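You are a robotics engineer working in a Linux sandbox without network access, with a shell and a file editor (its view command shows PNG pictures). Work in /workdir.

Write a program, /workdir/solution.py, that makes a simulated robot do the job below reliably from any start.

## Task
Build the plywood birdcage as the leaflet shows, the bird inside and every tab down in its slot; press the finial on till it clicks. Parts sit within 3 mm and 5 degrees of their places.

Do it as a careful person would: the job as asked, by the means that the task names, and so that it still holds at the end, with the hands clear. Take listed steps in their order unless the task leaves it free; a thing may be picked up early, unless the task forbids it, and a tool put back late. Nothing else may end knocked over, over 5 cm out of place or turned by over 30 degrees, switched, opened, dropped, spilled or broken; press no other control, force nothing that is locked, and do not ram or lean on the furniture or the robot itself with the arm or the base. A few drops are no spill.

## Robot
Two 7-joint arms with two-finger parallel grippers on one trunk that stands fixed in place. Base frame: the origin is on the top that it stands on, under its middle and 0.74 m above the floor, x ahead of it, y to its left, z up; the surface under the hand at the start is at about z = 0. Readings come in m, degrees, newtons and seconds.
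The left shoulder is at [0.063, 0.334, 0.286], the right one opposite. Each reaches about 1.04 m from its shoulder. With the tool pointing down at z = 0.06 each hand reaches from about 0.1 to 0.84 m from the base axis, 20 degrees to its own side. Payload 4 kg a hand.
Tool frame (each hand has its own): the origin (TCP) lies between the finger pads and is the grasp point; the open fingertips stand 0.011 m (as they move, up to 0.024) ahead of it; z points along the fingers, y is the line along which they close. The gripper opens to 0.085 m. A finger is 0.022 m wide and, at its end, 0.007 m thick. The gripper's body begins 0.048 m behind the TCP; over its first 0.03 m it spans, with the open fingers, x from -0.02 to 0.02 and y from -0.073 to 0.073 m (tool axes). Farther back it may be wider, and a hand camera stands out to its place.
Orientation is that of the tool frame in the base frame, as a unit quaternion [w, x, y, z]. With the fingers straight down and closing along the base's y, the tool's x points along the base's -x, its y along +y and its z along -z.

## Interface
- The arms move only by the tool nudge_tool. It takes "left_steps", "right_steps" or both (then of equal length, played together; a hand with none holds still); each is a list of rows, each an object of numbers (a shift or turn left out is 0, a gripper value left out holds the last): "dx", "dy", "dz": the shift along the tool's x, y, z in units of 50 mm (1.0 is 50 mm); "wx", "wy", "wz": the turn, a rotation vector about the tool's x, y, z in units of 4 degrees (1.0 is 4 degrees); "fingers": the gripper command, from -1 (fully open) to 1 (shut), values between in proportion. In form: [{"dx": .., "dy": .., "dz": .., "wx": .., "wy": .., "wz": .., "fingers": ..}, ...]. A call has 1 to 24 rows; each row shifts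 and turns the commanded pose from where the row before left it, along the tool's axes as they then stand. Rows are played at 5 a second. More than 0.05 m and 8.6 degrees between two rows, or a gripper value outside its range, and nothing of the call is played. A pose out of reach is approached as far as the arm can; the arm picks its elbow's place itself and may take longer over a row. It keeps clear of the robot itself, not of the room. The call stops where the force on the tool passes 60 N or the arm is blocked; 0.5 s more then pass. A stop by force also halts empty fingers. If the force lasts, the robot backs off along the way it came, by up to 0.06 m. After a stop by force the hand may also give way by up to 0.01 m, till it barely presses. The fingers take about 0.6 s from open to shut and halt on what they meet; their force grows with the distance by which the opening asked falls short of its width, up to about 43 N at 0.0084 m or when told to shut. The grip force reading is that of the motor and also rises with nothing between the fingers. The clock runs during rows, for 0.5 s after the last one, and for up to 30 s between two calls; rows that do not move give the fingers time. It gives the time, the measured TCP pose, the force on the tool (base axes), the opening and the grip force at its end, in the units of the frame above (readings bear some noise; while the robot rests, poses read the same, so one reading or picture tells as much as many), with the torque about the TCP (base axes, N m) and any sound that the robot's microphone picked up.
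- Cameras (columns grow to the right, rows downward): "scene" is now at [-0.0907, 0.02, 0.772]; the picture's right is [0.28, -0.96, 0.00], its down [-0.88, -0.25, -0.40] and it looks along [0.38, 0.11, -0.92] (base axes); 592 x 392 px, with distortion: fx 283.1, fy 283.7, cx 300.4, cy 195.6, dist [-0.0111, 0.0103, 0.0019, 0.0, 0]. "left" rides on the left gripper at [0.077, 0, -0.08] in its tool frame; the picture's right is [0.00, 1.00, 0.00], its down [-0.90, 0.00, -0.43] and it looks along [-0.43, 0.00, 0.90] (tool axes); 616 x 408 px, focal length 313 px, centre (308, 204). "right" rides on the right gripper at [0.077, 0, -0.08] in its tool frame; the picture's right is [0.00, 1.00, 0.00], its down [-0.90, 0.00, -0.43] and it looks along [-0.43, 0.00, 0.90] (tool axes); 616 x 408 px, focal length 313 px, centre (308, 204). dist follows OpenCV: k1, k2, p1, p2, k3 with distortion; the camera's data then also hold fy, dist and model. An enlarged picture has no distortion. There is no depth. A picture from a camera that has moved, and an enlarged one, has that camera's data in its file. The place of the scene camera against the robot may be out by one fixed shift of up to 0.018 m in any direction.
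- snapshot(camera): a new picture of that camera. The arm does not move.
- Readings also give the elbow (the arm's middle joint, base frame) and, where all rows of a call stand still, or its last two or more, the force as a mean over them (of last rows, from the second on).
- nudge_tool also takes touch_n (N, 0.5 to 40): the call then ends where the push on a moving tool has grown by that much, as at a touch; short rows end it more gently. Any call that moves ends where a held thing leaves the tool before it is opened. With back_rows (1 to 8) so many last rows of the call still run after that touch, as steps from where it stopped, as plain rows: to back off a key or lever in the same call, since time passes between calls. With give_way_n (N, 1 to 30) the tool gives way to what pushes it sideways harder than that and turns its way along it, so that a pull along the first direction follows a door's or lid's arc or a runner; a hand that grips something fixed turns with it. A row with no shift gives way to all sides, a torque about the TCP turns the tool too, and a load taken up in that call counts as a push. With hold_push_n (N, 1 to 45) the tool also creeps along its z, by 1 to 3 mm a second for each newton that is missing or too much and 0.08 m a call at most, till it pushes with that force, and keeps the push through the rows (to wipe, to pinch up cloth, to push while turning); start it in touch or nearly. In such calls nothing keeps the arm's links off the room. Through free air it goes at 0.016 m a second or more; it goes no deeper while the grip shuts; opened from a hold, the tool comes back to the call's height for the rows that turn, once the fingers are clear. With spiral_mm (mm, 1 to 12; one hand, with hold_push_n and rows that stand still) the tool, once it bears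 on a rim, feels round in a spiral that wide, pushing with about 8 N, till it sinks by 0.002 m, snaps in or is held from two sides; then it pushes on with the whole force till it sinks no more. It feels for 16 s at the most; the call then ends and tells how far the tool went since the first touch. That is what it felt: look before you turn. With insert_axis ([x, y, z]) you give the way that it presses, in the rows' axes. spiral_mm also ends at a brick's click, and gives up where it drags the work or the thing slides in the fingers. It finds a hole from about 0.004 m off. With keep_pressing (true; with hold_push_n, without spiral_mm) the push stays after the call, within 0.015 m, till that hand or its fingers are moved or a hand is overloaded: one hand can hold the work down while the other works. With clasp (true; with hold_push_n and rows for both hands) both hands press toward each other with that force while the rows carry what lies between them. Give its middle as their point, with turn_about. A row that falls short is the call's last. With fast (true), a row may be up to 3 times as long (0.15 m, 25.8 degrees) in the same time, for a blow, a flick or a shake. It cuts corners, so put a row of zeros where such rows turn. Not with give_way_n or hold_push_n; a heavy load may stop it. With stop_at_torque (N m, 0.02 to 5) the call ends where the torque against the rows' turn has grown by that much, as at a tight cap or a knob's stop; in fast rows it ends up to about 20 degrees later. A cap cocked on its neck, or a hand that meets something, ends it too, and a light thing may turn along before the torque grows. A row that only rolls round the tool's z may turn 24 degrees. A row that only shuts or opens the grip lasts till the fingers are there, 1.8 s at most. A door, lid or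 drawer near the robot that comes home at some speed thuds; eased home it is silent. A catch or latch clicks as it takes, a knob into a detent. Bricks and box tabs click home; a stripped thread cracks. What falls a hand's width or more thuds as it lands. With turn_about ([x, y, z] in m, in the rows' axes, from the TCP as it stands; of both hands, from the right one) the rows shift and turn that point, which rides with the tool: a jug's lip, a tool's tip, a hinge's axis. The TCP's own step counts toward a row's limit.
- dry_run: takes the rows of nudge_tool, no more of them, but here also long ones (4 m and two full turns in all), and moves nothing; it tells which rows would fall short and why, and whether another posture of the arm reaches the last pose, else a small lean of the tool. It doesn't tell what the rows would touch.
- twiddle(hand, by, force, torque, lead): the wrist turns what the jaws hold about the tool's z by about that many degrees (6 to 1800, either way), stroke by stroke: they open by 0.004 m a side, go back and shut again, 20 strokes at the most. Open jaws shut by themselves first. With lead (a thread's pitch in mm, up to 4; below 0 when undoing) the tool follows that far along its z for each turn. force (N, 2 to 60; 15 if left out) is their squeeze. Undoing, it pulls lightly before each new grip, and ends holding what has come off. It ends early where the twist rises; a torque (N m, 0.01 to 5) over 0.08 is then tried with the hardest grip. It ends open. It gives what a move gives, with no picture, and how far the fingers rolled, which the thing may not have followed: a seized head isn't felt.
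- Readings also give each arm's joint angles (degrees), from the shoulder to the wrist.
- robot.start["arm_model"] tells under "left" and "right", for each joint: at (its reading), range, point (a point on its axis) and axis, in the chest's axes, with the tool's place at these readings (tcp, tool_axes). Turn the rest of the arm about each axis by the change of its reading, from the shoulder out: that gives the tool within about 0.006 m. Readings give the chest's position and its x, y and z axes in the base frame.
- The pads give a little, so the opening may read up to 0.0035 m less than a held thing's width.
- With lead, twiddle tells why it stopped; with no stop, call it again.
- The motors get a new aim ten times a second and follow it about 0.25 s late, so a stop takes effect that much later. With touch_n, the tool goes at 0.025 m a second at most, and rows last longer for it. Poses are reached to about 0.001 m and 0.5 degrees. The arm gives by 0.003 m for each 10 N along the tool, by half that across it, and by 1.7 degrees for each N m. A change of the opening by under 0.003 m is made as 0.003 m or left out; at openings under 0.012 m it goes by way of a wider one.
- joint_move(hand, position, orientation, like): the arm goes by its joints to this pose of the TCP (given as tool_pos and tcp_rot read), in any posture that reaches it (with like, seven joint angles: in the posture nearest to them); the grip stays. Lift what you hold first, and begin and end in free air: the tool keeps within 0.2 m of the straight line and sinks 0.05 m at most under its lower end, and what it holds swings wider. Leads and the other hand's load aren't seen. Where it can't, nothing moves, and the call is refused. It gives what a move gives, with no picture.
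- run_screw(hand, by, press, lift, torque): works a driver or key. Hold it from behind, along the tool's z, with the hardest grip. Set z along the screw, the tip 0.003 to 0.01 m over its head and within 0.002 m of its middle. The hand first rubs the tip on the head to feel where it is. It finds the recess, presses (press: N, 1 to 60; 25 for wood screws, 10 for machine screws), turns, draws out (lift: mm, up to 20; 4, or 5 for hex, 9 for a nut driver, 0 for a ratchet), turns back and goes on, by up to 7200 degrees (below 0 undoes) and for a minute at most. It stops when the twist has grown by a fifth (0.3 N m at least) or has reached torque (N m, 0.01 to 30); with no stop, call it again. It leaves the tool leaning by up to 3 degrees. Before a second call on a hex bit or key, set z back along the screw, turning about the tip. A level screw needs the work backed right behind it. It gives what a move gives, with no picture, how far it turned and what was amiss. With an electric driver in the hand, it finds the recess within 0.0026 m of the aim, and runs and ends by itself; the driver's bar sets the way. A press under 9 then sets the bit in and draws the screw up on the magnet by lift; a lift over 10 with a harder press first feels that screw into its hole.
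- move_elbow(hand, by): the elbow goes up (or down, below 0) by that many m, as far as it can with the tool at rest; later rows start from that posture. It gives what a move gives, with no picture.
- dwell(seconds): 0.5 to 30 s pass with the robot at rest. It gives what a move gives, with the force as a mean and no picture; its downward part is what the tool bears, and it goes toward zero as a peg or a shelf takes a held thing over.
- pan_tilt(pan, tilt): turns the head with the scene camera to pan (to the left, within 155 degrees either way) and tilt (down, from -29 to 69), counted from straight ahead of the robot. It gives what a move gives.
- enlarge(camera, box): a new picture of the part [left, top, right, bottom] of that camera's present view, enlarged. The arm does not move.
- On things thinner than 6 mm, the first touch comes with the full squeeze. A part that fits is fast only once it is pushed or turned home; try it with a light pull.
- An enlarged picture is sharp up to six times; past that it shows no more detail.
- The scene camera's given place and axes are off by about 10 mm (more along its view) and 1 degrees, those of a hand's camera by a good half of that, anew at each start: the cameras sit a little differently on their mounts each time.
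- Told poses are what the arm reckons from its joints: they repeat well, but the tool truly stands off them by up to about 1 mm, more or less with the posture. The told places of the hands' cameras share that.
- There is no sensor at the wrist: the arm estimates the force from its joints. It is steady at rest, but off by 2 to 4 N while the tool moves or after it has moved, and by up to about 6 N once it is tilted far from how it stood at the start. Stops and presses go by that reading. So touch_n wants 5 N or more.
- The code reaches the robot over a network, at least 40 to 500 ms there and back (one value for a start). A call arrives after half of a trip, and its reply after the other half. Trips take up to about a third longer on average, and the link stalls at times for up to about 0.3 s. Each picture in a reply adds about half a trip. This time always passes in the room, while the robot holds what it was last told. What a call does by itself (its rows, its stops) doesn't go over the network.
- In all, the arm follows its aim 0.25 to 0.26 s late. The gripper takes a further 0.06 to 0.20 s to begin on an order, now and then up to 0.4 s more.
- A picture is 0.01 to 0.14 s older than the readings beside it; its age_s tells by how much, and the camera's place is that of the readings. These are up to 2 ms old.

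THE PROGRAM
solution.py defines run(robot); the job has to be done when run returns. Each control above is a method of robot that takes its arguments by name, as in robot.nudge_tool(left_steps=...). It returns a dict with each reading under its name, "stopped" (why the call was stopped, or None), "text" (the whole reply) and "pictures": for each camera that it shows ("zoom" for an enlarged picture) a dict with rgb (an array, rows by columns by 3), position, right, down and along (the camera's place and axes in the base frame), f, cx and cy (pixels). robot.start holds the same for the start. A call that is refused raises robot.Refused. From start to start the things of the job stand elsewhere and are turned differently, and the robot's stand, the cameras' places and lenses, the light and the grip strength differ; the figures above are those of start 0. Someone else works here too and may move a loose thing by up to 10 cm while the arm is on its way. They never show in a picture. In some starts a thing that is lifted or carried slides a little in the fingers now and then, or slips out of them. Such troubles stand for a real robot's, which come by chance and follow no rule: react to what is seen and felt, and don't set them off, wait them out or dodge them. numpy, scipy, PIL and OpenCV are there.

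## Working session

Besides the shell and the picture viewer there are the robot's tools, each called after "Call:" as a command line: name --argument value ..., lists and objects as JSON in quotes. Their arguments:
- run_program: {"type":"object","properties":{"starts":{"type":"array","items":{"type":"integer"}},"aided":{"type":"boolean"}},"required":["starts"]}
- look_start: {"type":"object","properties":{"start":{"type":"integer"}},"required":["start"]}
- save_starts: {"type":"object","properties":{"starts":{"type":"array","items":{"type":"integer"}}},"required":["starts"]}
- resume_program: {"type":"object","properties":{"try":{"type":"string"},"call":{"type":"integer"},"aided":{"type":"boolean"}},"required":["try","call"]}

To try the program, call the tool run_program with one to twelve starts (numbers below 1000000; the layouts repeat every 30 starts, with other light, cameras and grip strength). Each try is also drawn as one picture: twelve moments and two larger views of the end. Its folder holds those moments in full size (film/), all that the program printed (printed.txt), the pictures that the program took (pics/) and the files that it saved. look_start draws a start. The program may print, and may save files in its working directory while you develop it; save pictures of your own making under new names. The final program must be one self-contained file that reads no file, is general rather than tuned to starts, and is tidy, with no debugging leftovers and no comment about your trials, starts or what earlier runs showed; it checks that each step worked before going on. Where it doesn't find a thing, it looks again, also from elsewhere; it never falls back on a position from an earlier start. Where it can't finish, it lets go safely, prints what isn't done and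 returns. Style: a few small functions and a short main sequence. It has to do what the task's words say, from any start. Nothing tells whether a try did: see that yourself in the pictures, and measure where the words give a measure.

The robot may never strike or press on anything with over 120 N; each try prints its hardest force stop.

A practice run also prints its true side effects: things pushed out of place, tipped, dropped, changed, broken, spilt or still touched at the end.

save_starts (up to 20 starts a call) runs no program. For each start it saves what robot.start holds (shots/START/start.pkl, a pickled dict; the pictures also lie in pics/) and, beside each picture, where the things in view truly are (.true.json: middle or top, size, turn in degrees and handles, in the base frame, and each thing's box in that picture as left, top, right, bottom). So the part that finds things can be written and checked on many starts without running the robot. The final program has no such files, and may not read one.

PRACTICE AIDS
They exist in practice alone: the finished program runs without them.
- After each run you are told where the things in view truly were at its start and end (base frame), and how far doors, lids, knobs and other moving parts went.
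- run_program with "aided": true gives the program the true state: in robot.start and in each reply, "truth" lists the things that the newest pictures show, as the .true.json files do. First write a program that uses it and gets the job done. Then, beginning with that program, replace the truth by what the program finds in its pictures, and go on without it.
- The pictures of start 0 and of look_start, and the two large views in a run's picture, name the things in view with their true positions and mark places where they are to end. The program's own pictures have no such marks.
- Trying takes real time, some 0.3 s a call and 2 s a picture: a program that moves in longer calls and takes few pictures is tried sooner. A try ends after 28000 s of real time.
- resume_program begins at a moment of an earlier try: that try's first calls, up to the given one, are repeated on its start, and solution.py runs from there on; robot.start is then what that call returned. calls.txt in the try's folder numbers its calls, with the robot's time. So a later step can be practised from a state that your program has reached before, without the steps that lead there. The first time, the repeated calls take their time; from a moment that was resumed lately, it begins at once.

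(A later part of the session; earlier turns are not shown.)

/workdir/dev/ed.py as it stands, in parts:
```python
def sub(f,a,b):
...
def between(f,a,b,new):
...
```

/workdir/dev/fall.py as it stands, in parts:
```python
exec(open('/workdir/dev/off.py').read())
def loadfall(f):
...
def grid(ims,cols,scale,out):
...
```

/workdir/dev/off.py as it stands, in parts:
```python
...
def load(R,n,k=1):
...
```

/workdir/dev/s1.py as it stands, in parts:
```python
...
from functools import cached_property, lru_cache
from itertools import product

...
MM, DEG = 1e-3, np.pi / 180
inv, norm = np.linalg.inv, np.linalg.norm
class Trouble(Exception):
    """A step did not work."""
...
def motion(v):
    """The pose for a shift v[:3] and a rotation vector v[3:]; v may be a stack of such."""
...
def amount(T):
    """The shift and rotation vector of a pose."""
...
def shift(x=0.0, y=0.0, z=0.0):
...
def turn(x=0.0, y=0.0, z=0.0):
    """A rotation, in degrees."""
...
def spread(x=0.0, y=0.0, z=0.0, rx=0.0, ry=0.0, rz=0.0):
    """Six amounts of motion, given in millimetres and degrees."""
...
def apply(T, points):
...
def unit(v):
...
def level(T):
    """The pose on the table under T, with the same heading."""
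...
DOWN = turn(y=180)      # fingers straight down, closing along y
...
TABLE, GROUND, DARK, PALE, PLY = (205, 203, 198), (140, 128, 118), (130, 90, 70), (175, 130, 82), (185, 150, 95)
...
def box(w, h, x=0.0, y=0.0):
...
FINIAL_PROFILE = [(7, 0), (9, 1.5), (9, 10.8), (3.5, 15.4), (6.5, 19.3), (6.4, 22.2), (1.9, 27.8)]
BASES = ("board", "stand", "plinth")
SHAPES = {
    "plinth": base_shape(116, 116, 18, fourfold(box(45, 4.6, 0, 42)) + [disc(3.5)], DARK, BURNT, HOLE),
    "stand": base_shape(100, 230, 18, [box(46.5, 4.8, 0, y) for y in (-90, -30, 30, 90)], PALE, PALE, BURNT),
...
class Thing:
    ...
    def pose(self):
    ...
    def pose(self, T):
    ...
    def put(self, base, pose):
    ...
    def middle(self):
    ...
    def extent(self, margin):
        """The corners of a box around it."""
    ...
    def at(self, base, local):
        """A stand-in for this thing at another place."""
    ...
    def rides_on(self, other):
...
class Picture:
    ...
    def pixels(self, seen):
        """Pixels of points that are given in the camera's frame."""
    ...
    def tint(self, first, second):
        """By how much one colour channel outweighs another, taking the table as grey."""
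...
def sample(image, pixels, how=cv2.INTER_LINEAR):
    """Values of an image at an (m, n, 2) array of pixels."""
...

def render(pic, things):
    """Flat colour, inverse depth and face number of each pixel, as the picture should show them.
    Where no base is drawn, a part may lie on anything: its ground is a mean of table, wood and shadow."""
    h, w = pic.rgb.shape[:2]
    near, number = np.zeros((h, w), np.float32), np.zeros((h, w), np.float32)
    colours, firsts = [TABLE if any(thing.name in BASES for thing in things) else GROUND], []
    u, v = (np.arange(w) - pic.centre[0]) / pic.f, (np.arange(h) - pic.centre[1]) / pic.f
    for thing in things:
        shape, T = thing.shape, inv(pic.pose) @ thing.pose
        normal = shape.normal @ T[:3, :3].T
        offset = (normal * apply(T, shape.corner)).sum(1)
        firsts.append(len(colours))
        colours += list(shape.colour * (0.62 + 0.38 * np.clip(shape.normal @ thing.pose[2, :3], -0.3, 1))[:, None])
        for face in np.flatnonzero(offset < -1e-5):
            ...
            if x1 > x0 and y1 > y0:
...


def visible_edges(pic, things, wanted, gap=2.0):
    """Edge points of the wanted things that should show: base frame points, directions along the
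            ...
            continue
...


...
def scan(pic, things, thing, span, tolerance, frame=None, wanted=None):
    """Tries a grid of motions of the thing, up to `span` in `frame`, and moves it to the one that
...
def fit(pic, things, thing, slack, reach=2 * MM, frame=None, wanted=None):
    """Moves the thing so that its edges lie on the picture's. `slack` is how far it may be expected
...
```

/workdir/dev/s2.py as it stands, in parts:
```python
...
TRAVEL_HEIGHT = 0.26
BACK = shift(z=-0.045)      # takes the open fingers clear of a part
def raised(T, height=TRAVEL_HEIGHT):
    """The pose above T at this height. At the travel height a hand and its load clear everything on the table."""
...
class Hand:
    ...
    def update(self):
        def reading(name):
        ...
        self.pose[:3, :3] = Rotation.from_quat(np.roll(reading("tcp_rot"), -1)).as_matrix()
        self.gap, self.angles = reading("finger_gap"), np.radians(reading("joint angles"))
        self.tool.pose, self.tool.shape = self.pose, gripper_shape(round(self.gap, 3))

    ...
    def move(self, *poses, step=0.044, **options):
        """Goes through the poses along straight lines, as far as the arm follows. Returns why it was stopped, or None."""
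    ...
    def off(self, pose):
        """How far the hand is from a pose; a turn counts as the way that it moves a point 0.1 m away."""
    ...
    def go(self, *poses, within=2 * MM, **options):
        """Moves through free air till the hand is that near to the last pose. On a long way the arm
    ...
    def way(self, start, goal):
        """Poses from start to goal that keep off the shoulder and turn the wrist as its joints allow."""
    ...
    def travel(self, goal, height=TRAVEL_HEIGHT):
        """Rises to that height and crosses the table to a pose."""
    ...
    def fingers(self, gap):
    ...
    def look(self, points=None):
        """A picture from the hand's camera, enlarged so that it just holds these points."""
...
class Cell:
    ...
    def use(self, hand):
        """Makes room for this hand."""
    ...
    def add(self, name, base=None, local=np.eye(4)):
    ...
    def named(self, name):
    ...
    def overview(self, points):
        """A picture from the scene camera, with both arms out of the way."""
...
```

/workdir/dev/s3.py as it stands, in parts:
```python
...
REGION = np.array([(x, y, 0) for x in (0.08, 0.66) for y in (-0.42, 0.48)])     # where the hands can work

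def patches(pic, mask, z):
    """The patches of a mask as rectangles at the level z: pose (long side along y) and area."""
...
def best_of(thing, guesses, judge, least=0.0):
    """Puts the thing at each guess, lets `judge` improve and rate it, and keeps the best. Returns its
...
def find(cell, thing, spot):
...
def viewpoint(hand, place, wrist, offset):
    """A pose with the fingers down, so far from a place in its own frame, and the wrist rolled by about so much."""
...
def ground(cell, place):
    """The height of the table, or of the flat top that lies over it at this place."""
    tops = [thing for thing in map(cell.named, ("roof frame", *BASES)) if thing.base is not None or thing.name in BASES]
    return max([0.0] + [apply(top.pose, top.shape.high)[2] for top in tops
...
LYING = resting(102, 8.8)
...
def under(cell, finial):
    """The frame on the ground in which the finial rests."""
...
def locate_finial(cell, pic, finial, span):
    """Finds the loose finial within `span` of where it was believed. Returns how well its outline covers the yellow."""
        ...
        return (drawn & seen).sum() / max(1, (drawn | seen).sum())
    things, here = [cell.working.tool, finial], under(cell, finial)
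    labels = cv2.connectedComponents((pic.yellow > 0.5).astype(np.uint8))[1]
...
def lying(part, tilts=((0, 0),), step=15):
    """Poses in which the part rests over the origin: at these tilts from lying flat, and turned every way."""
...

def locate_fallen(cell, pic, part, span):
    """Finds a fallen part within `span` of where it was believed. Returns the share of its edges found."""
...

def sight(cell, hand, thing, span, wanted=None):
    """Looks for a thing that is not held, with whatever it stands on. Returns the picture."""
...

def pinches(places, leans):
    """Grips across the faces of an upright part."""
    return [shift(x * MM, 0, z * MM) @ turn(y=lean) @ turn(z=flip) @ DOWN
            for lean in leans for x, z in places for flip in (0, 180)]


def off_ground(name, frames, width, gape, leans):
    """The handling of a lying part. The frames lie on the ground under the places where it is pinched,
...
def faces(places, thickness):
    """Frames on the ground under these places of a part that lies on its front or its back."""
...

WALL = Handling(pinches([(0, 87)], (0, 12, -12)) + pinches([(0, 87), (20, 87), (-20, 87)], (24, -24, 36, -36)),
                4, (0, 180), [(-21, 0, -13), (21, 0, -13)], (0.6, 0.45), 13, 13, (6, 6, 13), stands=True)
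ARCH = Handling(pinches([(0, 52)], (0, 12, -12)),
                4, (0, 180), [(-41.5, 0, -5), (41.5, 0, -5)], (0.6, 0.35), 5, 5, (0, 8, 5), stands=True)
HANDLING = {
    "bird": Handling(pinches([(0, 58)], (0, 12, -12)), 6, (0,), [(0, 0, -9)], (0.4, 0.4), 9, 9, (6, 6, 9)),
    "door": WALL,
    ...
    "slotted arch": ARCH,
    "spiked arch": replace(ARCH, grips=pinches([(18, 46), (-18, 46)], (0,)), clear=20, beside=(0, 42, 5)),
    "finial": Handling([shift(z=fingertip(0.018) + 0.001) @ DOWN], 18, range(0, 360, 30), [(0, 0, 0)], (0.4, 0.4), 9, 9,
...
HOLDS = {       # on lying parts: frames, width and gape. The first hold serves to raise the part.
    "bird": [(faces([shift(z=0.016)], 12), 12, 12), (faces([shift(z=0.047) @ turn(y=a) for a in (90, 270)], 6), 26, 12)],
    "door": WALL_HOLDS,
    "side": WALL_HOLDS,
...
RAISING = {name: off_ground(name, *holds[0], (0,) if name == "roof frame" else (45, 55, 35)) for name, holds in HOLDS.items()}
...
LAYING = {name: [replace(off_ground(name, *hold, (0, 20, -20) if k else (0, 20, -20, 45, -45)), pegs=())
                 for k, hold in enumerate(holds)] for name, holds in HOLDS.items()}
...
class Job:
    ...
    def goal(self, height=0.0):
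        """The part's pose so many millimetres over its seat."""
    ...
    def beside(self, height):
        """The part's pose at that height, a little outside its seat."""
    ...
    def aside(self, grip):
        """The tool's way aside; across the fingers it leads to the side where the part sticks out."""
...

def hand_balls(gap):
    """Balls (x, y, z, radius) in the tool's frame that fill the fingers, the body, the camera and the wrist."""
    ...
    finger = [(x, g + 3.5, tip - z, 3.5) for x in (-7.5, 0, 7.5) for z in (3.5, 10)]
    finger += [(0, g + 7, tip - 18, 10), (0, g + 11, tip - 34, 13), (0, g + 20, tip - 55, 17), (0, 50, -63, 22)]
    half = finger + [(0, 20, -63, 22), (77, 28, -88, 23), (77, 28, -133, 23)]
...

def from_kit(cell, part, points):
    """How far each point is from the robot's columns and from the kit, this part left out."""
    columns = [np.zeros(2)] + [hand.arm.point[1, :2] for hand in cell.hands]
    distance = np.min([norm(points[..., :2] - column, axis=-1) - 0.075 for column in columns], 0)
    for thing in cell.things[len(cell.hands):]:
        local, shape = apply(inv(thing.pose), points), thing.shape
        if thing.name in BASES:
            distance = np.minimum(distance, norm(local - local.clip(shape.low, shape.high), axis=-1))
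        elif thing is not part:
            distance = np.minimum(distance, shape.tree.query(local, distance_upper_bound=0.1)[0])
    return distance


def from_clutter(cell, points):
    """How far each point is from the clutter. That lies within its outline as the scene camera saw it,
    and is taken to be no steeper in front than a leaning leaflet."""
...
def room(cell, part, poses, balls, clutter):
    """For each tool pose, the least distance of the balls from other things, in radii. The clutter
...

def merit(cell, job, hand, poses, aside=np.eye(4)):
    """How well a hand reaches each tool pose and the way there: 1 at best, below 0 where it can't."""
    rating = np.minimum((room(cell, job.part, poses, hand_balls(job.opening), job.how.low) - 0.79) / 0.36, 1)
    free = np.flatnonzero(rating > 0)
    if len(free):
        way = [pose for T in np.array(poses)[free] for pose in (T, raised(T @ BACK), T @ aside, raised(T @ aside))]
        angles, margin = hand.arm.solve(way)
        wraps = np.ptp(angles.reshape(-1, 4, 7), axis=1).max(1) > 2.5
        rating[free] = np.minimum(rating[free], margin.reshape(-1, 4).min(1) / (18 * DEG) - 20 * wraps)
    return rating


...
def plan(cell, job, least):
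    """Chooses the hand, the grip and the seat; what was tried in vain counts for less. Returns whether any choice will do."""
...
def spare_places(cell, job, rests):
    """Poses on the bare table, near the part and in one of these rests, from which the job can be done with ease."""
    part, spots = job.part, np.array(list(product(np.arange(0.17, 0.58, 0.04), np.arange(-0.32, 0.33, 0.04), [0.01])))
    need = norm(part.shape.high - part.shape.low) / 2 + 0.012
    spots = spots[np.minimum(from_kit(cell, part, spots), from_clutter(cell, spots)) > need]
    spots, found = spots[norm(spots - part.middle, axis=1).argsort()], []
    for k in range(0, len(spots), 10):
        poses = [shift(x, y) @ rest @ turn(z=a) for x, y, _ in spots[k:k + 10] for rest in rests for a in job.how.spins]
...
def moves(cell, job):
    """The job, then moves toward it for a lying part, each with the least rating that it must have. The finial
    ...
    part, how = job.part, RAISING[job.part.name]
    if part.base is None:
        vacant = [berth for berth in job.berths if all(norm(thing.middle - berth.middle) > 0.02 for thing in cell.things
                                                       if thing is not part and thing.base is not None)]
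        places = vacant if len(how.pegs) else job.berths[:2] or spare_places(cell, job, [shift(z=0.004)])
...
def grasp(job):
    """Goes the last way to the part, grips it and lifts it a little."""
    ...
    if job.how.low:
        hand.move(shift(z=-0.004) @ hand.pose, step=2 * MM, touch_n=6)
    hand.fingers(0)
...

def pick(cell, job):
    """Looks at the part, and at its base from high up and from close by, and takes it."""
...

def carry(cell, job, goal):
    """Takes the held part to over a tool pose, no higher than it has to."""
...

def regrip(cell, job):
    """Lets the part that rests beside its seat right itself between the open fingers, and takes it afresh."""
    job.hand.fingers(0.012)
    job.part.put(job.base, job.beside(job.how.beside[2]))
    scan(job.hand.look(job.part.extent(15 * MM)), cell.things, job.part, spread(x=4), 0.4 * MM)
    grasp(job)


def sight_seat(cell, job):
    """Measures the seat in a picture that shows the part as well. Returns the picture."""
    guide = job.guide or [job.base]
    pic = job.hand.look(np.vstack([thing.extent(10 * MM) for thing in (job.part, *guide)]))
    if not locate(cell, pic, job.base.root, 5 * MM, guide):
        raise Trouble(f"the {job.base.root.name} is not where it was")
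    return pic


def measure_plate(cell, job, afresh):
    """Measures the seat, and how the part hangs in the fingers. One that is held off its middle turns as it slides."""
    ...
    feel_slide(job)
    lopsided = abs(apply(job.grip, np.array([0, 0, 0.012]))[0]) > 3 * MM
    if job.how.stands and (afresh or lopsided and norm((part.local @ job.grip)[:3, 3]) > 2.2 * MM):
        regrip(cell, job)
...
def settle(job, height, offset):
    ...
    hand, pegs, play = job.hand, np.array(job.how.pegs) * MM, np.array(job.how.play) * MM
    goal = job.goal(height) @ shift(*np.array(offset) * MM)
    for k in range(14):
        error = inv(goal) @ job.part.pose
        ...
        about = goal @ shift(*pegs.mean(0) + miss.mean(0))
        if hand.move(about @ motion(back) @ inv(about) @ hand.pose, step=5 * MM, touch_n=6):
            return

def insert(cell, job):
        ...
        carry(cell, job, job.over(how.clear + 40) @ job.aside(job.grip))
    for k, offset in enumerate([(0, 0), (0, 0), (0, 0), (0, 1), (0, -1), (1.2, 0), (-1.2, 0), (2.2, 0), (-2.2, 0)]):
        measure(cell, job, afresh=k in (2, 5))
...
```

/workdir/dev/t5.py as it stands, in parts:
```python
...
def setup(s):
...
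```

View /tmp/a.png

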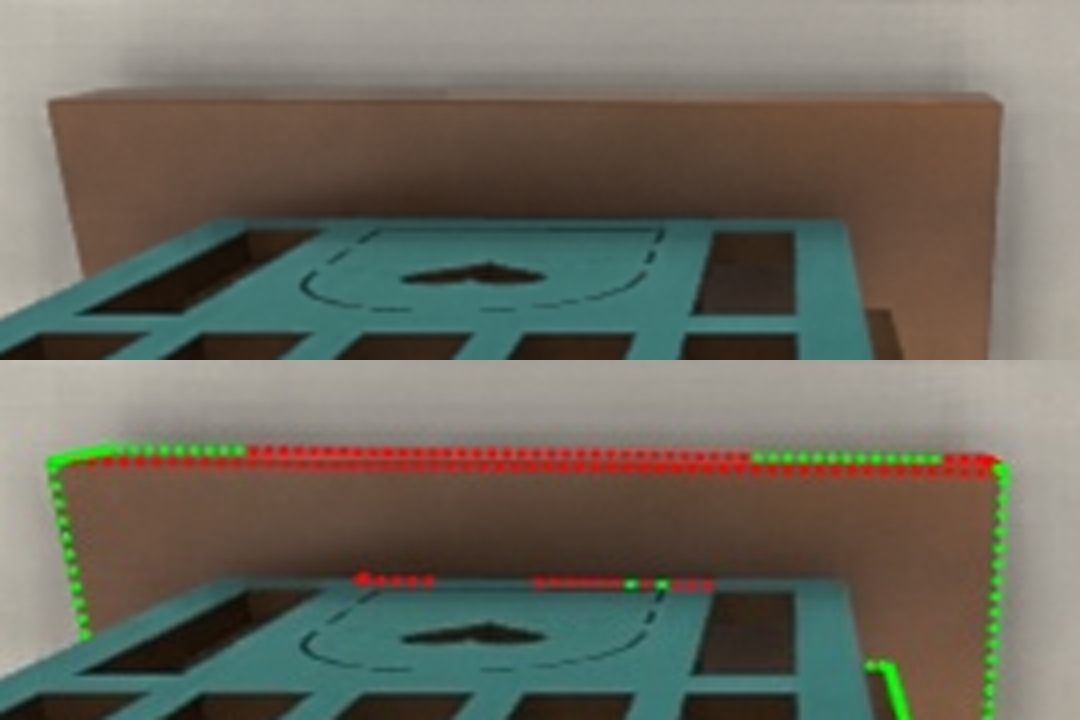

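View /tmp/m.png

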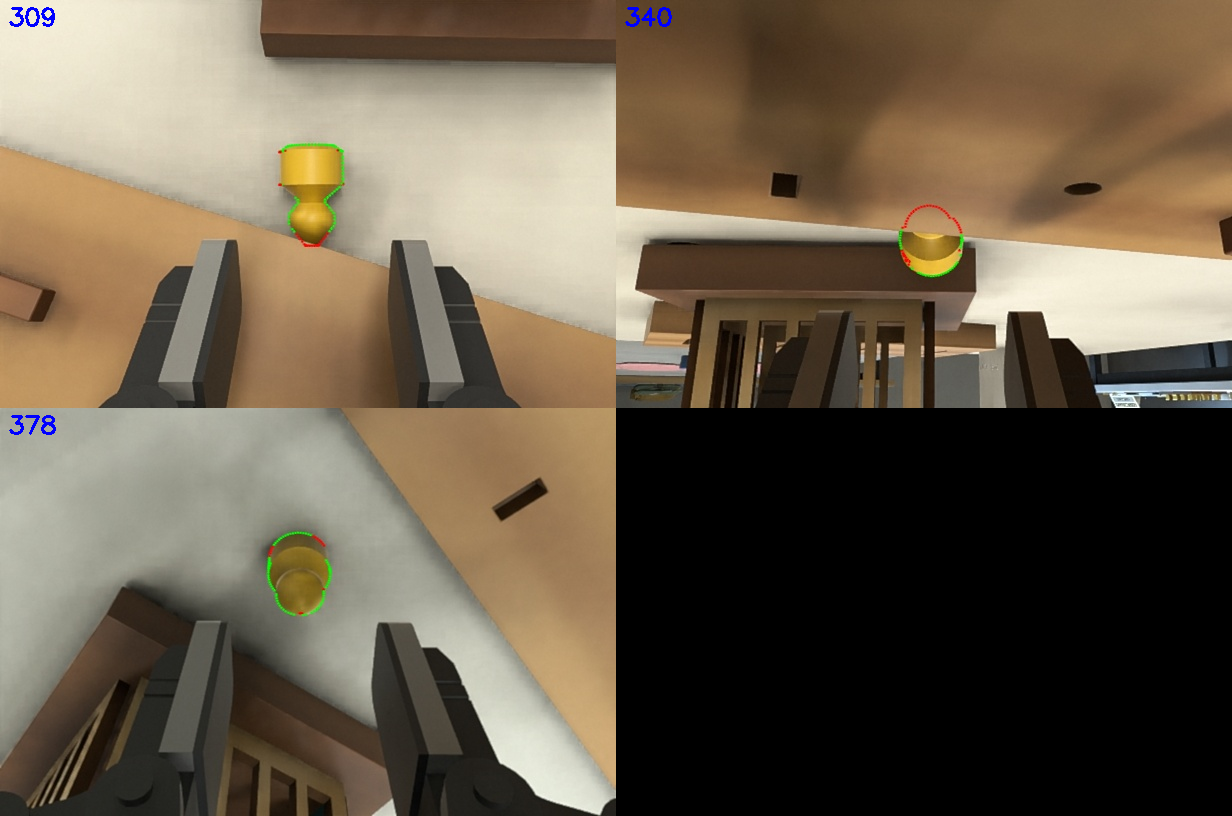

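```bash
cd /workdir; cp -r dev dev_bak_1400 2>/dev/null; cat dev/t5.py dev/t32.py; cat dev/mkx.sh dev/ed.py
```

```text
# planner on the true layouts
import sys,pickle,time,json,glob; sys.path.insert(0,'dev')
for f in('s1','s2','s3','ov'): exec(open(f'dev/{f}.py').read())
class R: pass
def setup(s):
    r=R(); r.start=pickle.load(open(f'shots/{s}/start.pkl','rb')); cell=Cell(r)
    L=json.load(open(f'shots/{s}/pics/000_scene.true.json'))['things']
    T={t['name'].split()[-1]:t for t in L}
    T['leaflet']=[t for t in L if t['name']=='birdcage leaflet'][0]
    jobs=unpack(cell)
    for n in BASES: t=T[n]; y=t['yaw']; cell.named(n).pose=shift(*t['centre'][:2])@turn(z=(y+45)%90-135 if n=='plinth' else y)
    ax=np.arange(0,1.3,.003),np.arange(-.9,.9,.003); x,y=np.meshgrid(*ax,indexing="ij"); L=shift(*T['leaflet']['centre'][:2])@turn(z=T['leaflet']['yaw']+90)
    eye=cell.lens.pose[:3,3]; P=apply(L,np.array([(-.096,-.21,0),(-.096,.21,0),(.034,.21,.265),(.034,-.21,.265)])); P=eye[:2]+(P[:,:2]-eye[:2])*eye[2]/(eye[2]-P[:,2:])
    m=np.zeros(x.shape,np.uint8); cv2.fillPoly(m,[np.round((P-(0,-.9))/.003).astype(np.int32)[:,::-1].copy()],1)
    cell.clutter=RegularGridInterpolator(ax,(distance_transform_edt(m)-distance_transform_edt(1-m))*.003,bounds_error=False,fill_value=-1)
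    return cell,jobs,T
def tag(cell,job):
    try: m=next_move(cell,job)
    except Trouble: return 'X'
    return (m.hand.side[0] if m.how is RAISING[job.part.name] else 'D' if m is job else '+')
if __name__=='__main__':
  for s in range(int(sys.argv[1]),int(sys.argv[2])):
    cell,jobs,T=setup(s); o=[]; t0=time.time()
    for job in jobs[:8]:
        if plan(cell,job):
            h,g=job.hand,job.grip; cell.working=h
            o.append('%s%d(%.1f,%.1f)'%(h.side[0],job.tried[0][2],merit(cell,job,h,[job.part.pose@g])[0],merit(cell,job,h,[job.goal()@g],job.aside(g))[0]))
        else: o.append('NONE'); job.seat=job.seats[0]
        job.part.put(job.base,job.goal())
    job=jobs[8]; p=np.array(T['finial']['centre']); f=''
    for yaw in range(0,360,45):
        job.part.pose=shift(*p[:2],ground(cell,p))@turn(z=yaw)@LYING; job.tried.clear(); f+=tag(cell,job)
    print(s,*o,f,round(time.time()-t0,1),flush=True)
# planner on true layouts: ratings of the 8 jobs, and the finial at many yaws
import sys; A=sys.argv[1:]; __name__='t'
exec(open('/workdir/dev/t5.py').read())
def step(cell,job):
    for spare in (1,0):
        for m,least in moves(cell,job):
            if plan(cell,m,spare*least):
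                r=min(merit(cell,m,m.hand,[m.part.pose@m.grip])[0],merit(cell,m,m.hand,[m.goal()@m.grip],m.aside(m.grip))[0])
                return m,r
    return None,0
for s in map(int,A):
    cell,jobs,T=setup(s); o=[]; t0=time.time()
    p=np.array(T['finial']['centre']); jobs[8].part.pose=shift(*p[:2],ground(cell,p))@LYING
    for job in jobs[:8]:
        m,r=step(cell,job)
        if m: cell.working=m.hand; o.append('%s%d:%.1f'%(m.hand.side[0],job.tried[0][2],r))
        else: o.append('NONE'); job.seat=job.seats[0]
        job.part.put(job.base,job.goal())
    job=jobs[8]; f=[]
    for yaw in range(0,360,int(__import__("os").environ.get("YAW",30))):
        job.part.pose=shift(*p[:2],ground(cell,p))@turn(z=yaw)@shift(-.003)@LYING; job.tried.clear()
        m,r=step(cell,job)
        f.append('X' if m is None else ('R' if m.how is RAISING['finial'] else 'abc'[LAYING['finial'].index(m.how)])+'%d'%min(9,r*10))
    print(s,*o,'|',*f,round(time.time()-t0),flush=True)
#!/bin/bash
cd /workdir; cat dev/s1.py dev/s2.py dev/s3.py dev/hook.py dev/$1.py > solution.py; echo "RESUME = '/workdir/$2'" >> solution.py; python3 -m py_compile solution.py
def sub(f,a,b):
    f='/workdir/dev/'+f; s=open(f).read(); assert s.count(a)==1,(f,a,s.count(a)); open(f,'w').write(s.replace(a,b))
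def between(f,a,b,new):
    f='/workdir/dev/'+f; s=open(f).read(); i=s.index(a); j=s.index(b,i) if b else len(s); open(f,'w').write(s[:i]+new+s[j:])
```

```bash
cd /workdir; python3 - <<'E'
exec(open('/workdir/dev/ed.py').read())
sub('s1.py','''BASES = ("board", "stand", "plinth")
''','''BASES = ("board", "stand", "plinth")
FLAT = ("roof frame", *BASES)
''')
sub('s3.py','''for thing in map(cell.named, ("roof frame", *BASES)) if''','''for thing in map(cell.named, FLAT) if''')
sub('s3.py','''    finger += [(0, g + 7, tip - 18, 10),''','''    finger += [(x, g + 8, tip - 10, 5) for x in (-4, 4)]
    finger += [(0, g + 7, tip - 18, 10),''')
between('s3.py','def from_kit(','def from_clutter','''def from_kit(cell, part, points):
    """How far each point is from the robot's columns and from the kit, this part left out. Flat things count
    as solid down to the table, so that the way up is always free; walls may lean a little in their slots."""
    columns = [np.zeros(2)] + [hand.arm.point[1, :2] for hand in cell.hands]
    distance = np.min([norm(points[..., :2] - column, axis=-1) - 0.075 for column in columns], 0)
    for thing in cell.things[len(cell.hands):]:
        if thing is not part:
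            local, shape = apply(inv(thing.pose), points), thing.shape
            distance = np.minimum(distance, norm(local - local.clip(shape.low - (0, 0, 1), shape.high), axis=-1)
                                  if thing.name in FLAT else
                                  shape.tree.query(local, distance_upper_bound=0.1)[0] - 4 * MM * (thing.name in ("door", "side")))
    return distance


''')
between('s3.py','def merit(','        way = [pose for T','''def merit(cell, job, hand, poses, aside=np.eye(4)):
    """How well a hand reaches each tool pose and the way there: 1 at best, below 0 where it can't."""
    poses, rating, balls = np.array(poses), np.ones(len(poses)), hand_balls(job.opening)
    for back in (0, 1, 0.15, 0.4):
        free = np.flatnonzero(rating > 0)
        if len(free):
            ratio = room(cell, job.part, poses[free] @ motion(back * amount(BACK)), balls, job.how.low)
            rating[free] = np.minimum(rating[free], (ratio - 0.79) / 0.36)
    free = np.flatnonzero(rating > 0)
    if len(free):
''')
sub('s3.py','for T in np.array(poses)[free] for pose','for T in poses[free] for pose')
between('s3.py','def pinches(','def off_ground','''def pinches(places, leans):
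    """Grips across the faces of an upright part, with the middle of the pads' hold at these places."""
    return [shift(x * MM, 0, z * MM) @ turn(y=lean) @ turn(z=flip) @ DOWN @ shift(z=-0.012)
            for lean in leans for x, z in places for flip in (0, 180)]


''')
sub('s3.py','pinches([(0, 87)], (0, 12, -12)) + pinches([(0, 87), (20, 87), (-20, 87)]','pinches([(0, 75)], (0, 12, -12)) + pinches([(0, 75), (20, 77), (-20, 77)]')
sub('s3.py','pinches([(0, 52)], (0, 12, -12))','pinches([(0, 40)], (0, 12, -12))')
sub('s3.py','pinches([(0, 58)], (0, 12, -12))','pinches([(0, 46)], (0, 12, -12))')
sub('s3.py','pinches([(18, 46), (-18, 46)], (0,))','pinches([(18, 34), (-18, 34)], (0,))')
E
cat > dev/t41.py <<'E'
# planner on true layouts: ratings of the 8 jobs, and the finial before / after building
import sys,os; A=sys.argv[1:]; __name__='t'
exec(open('/workdir/dev/t5.py').read())
def step(cell,job):
    for spare in (1,0):
        for m,least in moves(cell,job):
            if plan(cell,m,spare*least):
                r=min(merit(cell,m,m.hand,[m.part.pose@m.grip])[0],merit(cell,m,m.hand,[m.goal()@m.grip],m.aside(m.grip))[0])
                return m,r
    return None,0
def fin(cell,job,t):
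    p=np.array(t['centre']); f=[]
    for yaw in range(0,360,90):
        job.part.pose=shift(*p[:2],ground(cell,p))@turn(z=yaw)@shift(-.003)@LYING; job.tried.clear()
        m,r=step(cell,job)
        f.append('X ' if m is None else ('R' if m.how is RAISING['finial'] else 'abc'[LAYING['finial'].index(m.how)])+'%d'%min(9,r*10))
    return ' '.join(f)
for s in map(int,A):
    cell,jobs,T=setup(s); o=[]; t0=time.time()
    pre=replace(jobs[8],places=[jobs[8].part.at(cell.named('plinth'),shift(z=0.162))])
    a=fin(cell,pre,T['finial']) if os.environ.get('FIN','1')=='1' else ''
    for job in jobs[:8]:
        m,r=step(cell,job)
        if m: cell.working=m.hand; o.append('%s%d:%.1f'%(m.hand.side[0],job.tried[0][2],r))
        else: o.append('NONE'); job.seat=job.seats[0]
        job.part.put(job.base,job.goal())
    print(s,*o,'|',a,'|',fin(cell,jobs[8],T['finial']) if a else '',round(time.time()-t0),flush=True)
E
(OMP_NUM_THREADS=1 python3 dev/t41.py $(seq 0 2 28) > /tmp/a.txt 2>&1 &  OMP_NUM_THREADS=1 python3 dev/t41.py $(seq 1 2 29) > /tmp/b.txt 2>&1; wait); sort -n /tmp/a.txt /tmp/b.txt
```

```text
0 r4:0.8 r3:1.0 r2:0.8 l8:0.9 l6:0.9 l0:0.6 l0:0.9 l0:0.9 | R9 a9 a8 R8 | a3 a8 a3 R8 30
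1 l0:0.7 r0:0.9 r0:0.7 r2:0.9 r2:1.0 l0:0.8 l4:0.9 r0:0.4 | R7 R5 a9 a9 | R3 R5 a9 a9 32
2 r4:0.8 r2:0.9 r2:1.0 r2:0.9 l7:0.9 l0:0.6 l3:1.0 l0:0.8 | a9 R8 R9 R9 | a9 R8 R9 R9 29
3 l3:0.8 r9:0.1 r2:0.7 r0:0.8 r0:0.7 l2:0.7 l1:0.9 l0:0.9 | a8 a2 R7 a2 | a8 a2 a8 a2 37
4 l3:0.9 l7:1.0 l6:1.0 l8:1.0 l3:0.9 l0:0.8 l0:1.0 l2:0.9 | a7 R7 R3 a7 | a7 a9 a7 a7 35
5 l3:0.9 r1:0.8 r0:0.8 r3:1.0 r2:0.9 l1:0.7 l3:1.0 l0:0.9 | R6 a8 a7 R4 | a5 a5 a4 R4 30
6 r4:0.8 l21:0.4 r2:0.8 r2:0.9 r3:1.0 l0:0.6 l0:0.7 r0:0.7 | a9 R8 R6 R6 | a9 R8 a7 a8 29
7 r4:0.8 r0:0.8 r2:1.0 r2:0.9 l6:1.0 l0:0.6 l0:0.9 l2:0.8 | R9 a9 a8 R3 | a8 a8 a8 R7 31
8 l3:0.8 l21:0.7 r0:0.8 r0:1.0 r0:0.8 l2:0.6 l3:1.0 l1:0.9 | c6 a6 c9 R9 | c6 a6 c9 R9 96
9 l3:0.9 r2:0.8 r0:0.6 r0:0.7 r0:0.8 l1:0.7 l1:0.9 l0:0.9 | a2 a4 R6 R9 | a4 a4 R6 R9 32
10 l3:0.8 r0:0.6 r2:0.7 r0:0.8 r0:0.7 l1:0.6 l1:0.9 l0:0.8 | a9 a9 R7 R7 | a9 R5 a9 R7 29
11 l2:0.8 l9:1.0 l7:1.0 r0:0.9 r0:0.8 l0:0.7 l0:1.0 l2:1.0 | a6 c9 a6 c9 | a8 a8 R8 R9 51
12 r4:0.8 r2:0.9 r0:0.6 r2:0.9 r2:0.9 l0:0.6 l0:0.7 r0:0.6 | R7 a9 a8 R9 | R7 R8 a8 R9 26
13 r0:0.7 l28:0.3 r10:0.7 r10:0.8 l6:0.7 l0:0.4 l2:1.0 l0:0.8 | R5 R5 R9 R7 | R5 R5 R9 R7 17
14 l2:0.7 r0:0.8 r0:0.7 r0:0.9 r3:1.0 l0:0.7 l0:1.0 l2:1.0 | R6 a9 R4 R9 | R6 R8 R4 R9 23
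15 l0:0.7 r0:1.0 r0:0.9 r2:1.0 l6:1.0 l0:0.7 l0:1.0 l3:1.0 | R4 a8 R4 R3 | a6 a8 R6 a6 28
16 l3:0.8 l7:1.0 r2:1.0 l2:1.0 l2:1.0 l2:0.8 l1:1.0 l2:1.0 | a7 R7 R3 a9 | a7 a8 a7 R3 28
17 l0:0.6 l7:1.0 l6:1.0 l6:1.0 l2:1.0 l0:0.7 l0:0.7 r0:0.7 | R4 a9 R4 R9 | R4 R9 R4 R9 26
18 l3:1.0 l9:0.9 l9:1.0 r0:0.9 r2:1.0 l0:0.7 l0:0.9 l2:0.9 | b6 a6 b8 R6 | b7 R8 b8 R6 46
19 r4:0.8 r2:0.9 r2:1.0 r6:1.0 l7:1.0 l0:0.6 l3:0.9 l0:0.8 | R8 a6 a8 R7 | R8 R8 a8 R7 26
20 l1:0.9 r2:0.9 r0:0.7 r0:0.9 r0:0.9 l0:1.0 l0:0.9 l2:0.7 | a9 R6 a9 R9 | a9 R6 R9 R9 29
21 l2:0.8 r1:0.2 r0:0.6 r0:0.8 r0:0.8 l0:0.7 l0:1.0 l2:0.9 | R9 a8 a7 R8 | R9 R7 a7 R8 27
22 l3:0.8 l7:1.0 l6:1.0 r2:0.9 l3:0.9 l1:0.6 l1:0.9 l0:0.7 | a9 a2 R6 a2 | a9 a2 R6 a2 41
23 r4:0.7 r2:0.9 r2:1.0 r2:0.9 l7:0.9 l1:0.4 l3:1.0 l0:0.7 | a9 R6 R8 R9 | a9 R7 R8 R9 33
24 l0:0.7 r4:0.9 r0:0.8 r0:0.9 r0:0.9 l1:0.8 l0:0.8 l2:0.7 | c7 a7 c7 a7 | c5 a4 c4 R5 43
25 l2:0.8 r0:0.7 r0:0.6 r0:0.8 r0:0.7 l0:0.6 l0:0.9 l0:0.9 | a8 a3 R7 a3 | a8 a3 a8 a3 42
26 r4:0.7 r0:0.8 l9:1.0 l7:1.0 l6:1.0 l0:0.5 l2:1.0 l0:0.8 | a9 a9 R4 R4 | a9 R5 a9 R4 24
27 l3:0.8 r0:0.6 r0:0.6 r0:0.7 r0:0.7 l0:0.8 l0:1.0 l2:0.8 | R7 b4 R9 b2 | R7 b4 R9 b2 37
28 r4:0.8 l7:1.0 r3:1.0 r6:1.0 l7:1.0 l0:0.6 l0:0.8 l2:0.8 | b9 R7 b9 a9 | b9 R7 b9 R5 42
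29 l0:0.6 r0:0.7 r0:0.7 r0:0.9 r0:0.9 l0:0.7 l0:0.7 r0:0.5 | R5 R4 a9 a9 | a8 R4 a8 a8 34
```

```bash
cd /workdir; python3 - <<'E'
exec(open('/workdir/dev/ed.py').read())
# margins
between('s3.py','def from_kit(','def from_clutter','''def from_kit(cell, part, points):
    """How far each point is from the robot's columns and from the kit, this part left out. Flat things count
    as solid down to the table, so that the way up is always free."""
    columns = [np.zeros(2)] + [hand.arm.point[1, :2] for hand in cell.hands]
    distances = [norm(points[..., :2] - column, axis=-1) - 0.075 for column in columns]
    for thing in cell.things[len(cell.hands):]:
        if thing is not part:
            local, shape = apply(inv(thing.pose), points), thing.shape
            distance = (norm(local - local.clip(shape.low - (0, 0, 1), shape.high), axis=-1) if thing.name in FLAT else
                        shape.tree.query(local, distance_upper_bound=0.1)[0])
            distances.append(distance - WIDE_BERTH.get(thing.name, 0) * MM)
    return np.min(distances, 0)


''')
sub('s3.py','''def hand_balls(gap):''','''WIDE_BERTH = {"door": 4, "side": 4, "roof frame": 10}   # millimetres: walls lean in their slots, the roof lies loose


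def hand_balls(gap):''')
# bird holds
sub('s3.py','''    "bird": [(faces([shift(z=0.016)], 12), 12, 12), (faces([shift(z=0.047) @ turn(y=a) for a in (90, 270)], 6), 26, 12)],
''','''    "bird": [(faces([shift(z=0.016)], 12), 12, 12), (faces([shift(-0.001, 0, 0.054)], 6), 48, 12),
             (faces([shift(0.016, 0, 0.0475) @ turn(y=90)], 6), 25, 12), (faces([shift(0.004, 0, 0.0255) @ turn(y=90)], 6), 69, 12)],
''')
sub('s3.py','hand.move(shift(z=-0.004) @ hand.pose, step=2 * MM, touch_n=6)','hand.move(shift(z=-0.007) @ hand.pose, step=2 * MM, touch_n=6)')
# spare places
sub('s3.py','''np.array(list(product(np.arange(0.17, 0.58, 0.04), np.arange(-0.32, 0.33, 0.04), [0.01])))''','''grid(0.04, 0.01)''')
sub('s3.py','''    spots, found = spots[norm(spots - part.middle, axis=1).argsort()], []
''','''    cramped = np.maximum(0.16 - norm(spots - cell.named("plinth").middle, axis=1), 0)
    spots, found = spots[(norm(spots - part.middle, axis=1) + 6 * cramped).argsort()], []
''')
sub('s3.py','''def patches(pic, mask, z):''','''def grid(pitch, z):
    """Places all over the region, at this height."""
    return np.array(list(product(*map(np.arange, REGION[0, :2] + 0.01, REGION[-1, :2], [pitch] * 2), [z])))


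def patches(pic, mask, z):''')
# finial occluders
sub('s3.py','things, here = [cell.working.tool, finial], under(cell, finial)','things, here = [cell.working.tool, *map(cell.named, FLAT), finial], under(cell, finial)')
# fallen search
between('s3.py','def locate_fallen(','def sight(cell','''def locate_fallen(cell, pic, part, span, angles=()):
    """Finds a fallen part within `span` of where it was believed: as it was, or tilted by one of these
    angles and turned any way. Returns the share of its edges found."""
    def judge():
        if scan(pic, things, part, spread(span / MM, span / MM, rz=7), max(span / 10, 1.2 * MM), shift(*part.middle)) < 0.3:
            return 0.0
        for reach in (span / 6, 2 * MM):
            share = fit(pic, things, part, spread(1, 1, 0.7, 0.7, 0.7, 1) * span / (3 * MM), reach, shift(*part.middle))
        return share * (-5 * MM < apply(part.pose, part.shape.point)[:, 2].min() < place[2, 3] + 0.02)
    things, place = [cell.working.tool, part], shift(*part.middle[:2], max(ground(cell, part.middle), 0.014) - 0.005)
    tilts = {tilt for a in angles for tilt in ((a, 0), (-a, 0), (0, a), (0, -a))}
    return best_of(part, [place @ rest for rest in lying(part, tilts)] or [part.pose], judge, 0.55 if angles else 0.4)


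def changes(cell, job):
    """Where the scene camera shows something new in the part's colour, the likeliest place first."""
    pic, shape, places = cell.overview(REGION), job.part.shape, grid(0.01, 0.015)
    new = np.abs(cv2.GaussianBlur(pic.rgb - job.before.rgb, (0, 0), 1)).max(2) > 0.15 * pic.grey.mean()
    new &= cv2.dilate(render(pic, job.berths[:1])[1], np.ones((7, 7))) == 0
    red, _, blue = shape.colour[0]
    new = cv2.erode(new.astype(np.float32), np.ones((2, 2))) * np.exp(-((pic.tint(0, 2) - (red - blue) / (red + blue)) / 0.3) ** 2)
    new = cv2.GaussianBlur(new, (0, 0), 0.25 * pic.f * norm(shape.high - shape.low))
    weight = sample(new, pic.pixels(apply(inv(pic.pose), places))[None])[0] * (cell.clutter(places[:, :2]) < 0.011)
    weight *= (weight > 0.015) / (0.1 + norm(places - job.part.middle, axis=1))
    while weight.any():
        place = places[weight.argmax()]
        weight *= norm(places - place, axis=1) > 0.05
        yield place


def look_down(cell, part, aside=0.0):
    """A hand's picture from above of where the part is believed to be, taken so much farther from the plinth."""
    hand, away = cell.hands[int(part.middle[1] < 0)], unit(part.middle - cell.named("plinth").middle + (MM, 0, 0))
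    cell.use(hand)
    hand.travel(viewpoint(hand, np.r_[part.middle[:2] + aside * unit(away[:2]), 0], 0, (0.02, 0, -TRAVEL_HEIGHT)))
    return hand.look(part.extent(0.035) if part.name == "finial" else part.middle + 0.085 * np.c_[box(2, 2), np.zeros(4)])


def search_finial(cell, finial):
    if finial.middle[0] < 0 or not locate_finial(cell, look_down(cell, finial), finial, 0.04):
        find(cell, finial, spot_finial)
        if not locate_finial(cell, look_down(cell, finial), finial, 0.04):
            raise Trouble("the finial is not where it was")


def search(cell, job):
    """Finds a loose part, lying or else leaning, and makes sure of it in a second view.
    Notes if it has dropped into its seat or back into its home."""
    part, home, seat = job.part, job.berths[0], job.places[0]
    places = [*islice(changes(cell, job), 3), part.middle, seat.middle, (seat.middle + home.middle) / 2, home.middle]
    for angles, place in product(((0, 18), (38, 55, 70, 85)), places):
        part.pose = shift(*place - part.middle) @ part.pose
        if (locate_fallen(cell, look_down(cell, part), part, 0.03, angles)
                and locate_fallen(cell, look_down(cell, part, 0.07), part, 6 * MM)):
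            for berth in filter(part.coincides, job.berths):
                part.put(berth.base, berth.pose)
            return
    part.put(home.base, home.pose)
    raise Trouble(f"the {part.name} was not found")


''')
sub('s1.py','from itertools import product','from itertools import islice, product')
sub('s3.py','''        if part.base is None:
            search(cell, job)
''','''        if part.base is None:
            search_finial(cell, part) if part.name == "finial" else search(cell, job)
''')
# pick: leaning parts
between('s3.py','def pick(','def carry(','''def locate_in_berth(cell, pic, part):
    """Finds how the part sits on its base. Returns whether it is there."""
    def judge():
        scan(pic, cell.things, part, spread(6, 6, rz=5) if part.name == "roof frame" else spread(rx=4, ry=2), 0.8 * MM)
        return fit(pic, cell.things, part, spread(0.5, 0.5, 0.3, 0.5, 0.5, 0.5), 1.5 * MM)
    return (best_of(part, [part.pose], judge, 0.5)
            or best_of(part, [part.pose @ turn(x=a) for a in range(-32, 33, 8)], judge, 0.4)) > 0


def pick(cell, job):
    """Looks at the part, and at its base from high up and from close by, and takes it."""
    hand, part, grip = job.hand, job.part, job.grip
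    others = [thing for thing in cell.things if thing.rides_on(part.root) and thing is not part]
    cell.use(hand)
    hand.fingers(job.opening)
    if part.base:
        hand.travel(raised(part.pose @ grip @ BACK))
        sight(cell, hand, part, 0.12, others)
        if merit(cell, job, hand, [part.pose @ grip])[0] < -0.05:
            raise Trouble(f"the {part.name} has been moved")
    hand.travel(raised(part.pose @ grip @ BACK))
    hand.go(part.pose @ grip @ BACK, **({} if part.base else {"touch_n": 10}))
    pic, job.origin = sight(cell, hand, part, 6 * MM, others), part.at(part.base, part.local)
    if part.base and not locate_in_berth(cell, pic, part):
        part.put(None, part.pose)
        raise Trouble(f"the {part.name} is not in its place")
    hand.go(part.pose @ grip @ shift(z=-0.04), within=1.2 * MM)
    grasp(job)


''')
# regrip
between('s3.py','def regrip(','def sight_seat','''def regrip(cell, job):
    """Lets the part that rests beside its seat right itself between the open fingers, turns them
    to see it on the slant, and takes it afresh."""
    hand, part, rest = job.hand, job.part, job.beside(job.how.beside[2])
    hand.fingers(job.opening)
    part.put(job.base, rest)
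    views = [hand.pose @ turn(z=a) for a in (-25, 25)]
    hand.go(views[merit(cell, job, hand, views).argmax()], touch_n=10)
    pic, foot = hand.look(part.extent(15 * MM)), rest @ shift(z=part.shape.low[2])
    scan(pic, cell.things, part, spread(12, rx=4), 0.6 * MM, foot)
    if fit(pic, cell.things, part, spread(1, 0.5, 0.1, 1, 0.1, 1), 1.5 * MM, foot) < 0.4:
        part.put(None, rest)
        raise Trouble(f"the {part.name} has fallen over")
    part.pose = rest @ shift((inv(rest) @ part.pose)[0, 3])
    grasp(job)


''')
sub('s3.py','''    lopsided = abs(apply(job.grip, np.array([0, 0, 0.012]))[0]) > 3 * MM
''','''    lopsided = abs(job.grip[0, 3]) > 1 * MM
''')
sub('s3.py','''[(0, 0), (0, 0), (0, 0), (0, 1), (0, -1), (1.2, 0), (-1.2, 0), (2.2, 0), (-2.2, 0)]''','''[(0, 0), (0, 0), (0, 0), (1.2, 0), (-1.2, 0), (0, 1), (0, -1), (2.2, 0), (-2.2, 0)]''')
# settle
sub('s3.py','''    goal = job.goal(height) @ shift(*np.array(offset) * MM)
''','''    goal, push = job.goal(height) @ shift(*np.array(offset) * MM), hand.push
''')
sub('s3.py','''step=5 * MM, touch_n=6):
            return''','''step=5 * MM, touch_n=6) or hand.push > push + 6:
            return''')
sub('s2.py','''        self.gap, self.angles = reading("finger_gap"), np.radians(reading("joint angles"))
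''','''        self.gap, self.push, self.angles = reading("finger_gap"), reading("contact_force")[2], np.radians(reading("joint angles"))
''')
E
cat > dev/t42.py <<'E'
# seat fits: with and without sheen
exec(open('/workdir/dev/off.py').read())
import re
src=open('/workdir/dev/s1.py').read(); i=src.index('def render('); j=src.index('def visible_edges')
base=src[i:j]
def variant(k,p):
    s=base.replace("        colours += list(shape.colour * (0.62 + 0.38 * np.clip(shape.normal @ thing.pose[2, :3], -0.3, 1))[:, None])",
"""        shade = shape.colour * (0.62 + 0.38 * np.clip(shape.normal @ thing.pose[2, :3], -0.3, 1))[:, None]
        sheen = %f * (1 - np.abs(offset) / norm(apply(T, (shape.low + shape.high) / 2))).clip(0) ** %d
        colours += list(shade + (TABLE - shade) * sheen[:, None])"""%(k,p))
    assert s!=base; exec(s,globals())
class C: pass
cases=[]
for s in (1,2,4,5,6,7,8,9,13,16,21,24):
    L=open(f'/workdir/runs/040_start{s}/log.txt').read().split('\n'); seen=set()
    for k,l in enumerate(L):
        m=re.match(r' *(\d+) +\d+ +measure_plate',l)
        if m and ('side' in l or 'door' in l or 'bird' in l) and len(seen)<7:
            seen.add(int(m.group(1))); cases.append((s,int(m.group(1))))
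res={}
for k,p in ((0,8),(0.5,8),(0.7,8),(0.7,14)):
    variant(k,p); R=[]
    for s,n in cases:
        try: pic,T,t=load(f'040_start{s}',n,1)
        except Exception: continue
        pl=T[4]; out=[]
        for d in ((0,0),(1,1),(-1,-1)):
            keep=pl.pose; pl.pose=level(keep)@shift(d[0]*MM,d[1]*MM)
            scan(pic,T,pl,spread(6,6,rz=3),1.2*MM,wanted=[pl]); sh=fit(pic,T,pl,spread(3,3,0.3,0.03,0.03,2),2.5*MM,wanted=[pl])
            out.append([sh,*amount(inv(level(keep))@pl.pose)/spread(1,1,1,1,1,1)]); pl.pose=keep
        R.append(np.array(out))
    R=np.array(R); res[k,p]=R
    print(k,p,len(R),'share %.3f'%R[...,0].mean(),'p10 %.2f'%np.percentile(R[...,0],10),'rms vs prior',np.sqrt((R[...,1:]**2).mean((0,1))).round(2),'spread',R[...,1:].std(1).mean(0).round(3),'max xy',np.sort(norm(R[...,1:3],axis=2).max(1))[-5:].round(2),flush=True)
E
python3 dev/t42.py
```

```text
0 8 68 share 0.920 p10 0.82 rms vs prior [0.44 0.45 0.35 0.   0.   0.15] spread [0.    0.002 0.002 0.    0.    0.001] max xy [1.14 1.23 1.27 1.51 2.01]
0.5 8 68 share 0.924 p10 0.84 rms vs prior [0.44 0.43 0.34 0.   0.   0.14] spread [0.001 0.002 0.002 0.    0.    0.002] max xy [1.07 1.14 1.33 1.49 2.  ]
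0.7 8 68 share 0.932 p10 0.86 rms vs prior [0.43 0.44 0.34 0.   0.01 0.14] spread [0. 0. 0. 0. 0. 0.] max xy [1.13 1.25 1.34 1.47 1.97]
0.7 14 68 share 0.920 p10 0.84 rms vs prior [0.44 0.43 0.34 0.   0.   0.14] spread [0.001 0.001 0.001 0.    0.    0.001] max xy [1.14 1.2  1.24 1.5  2.01]
```

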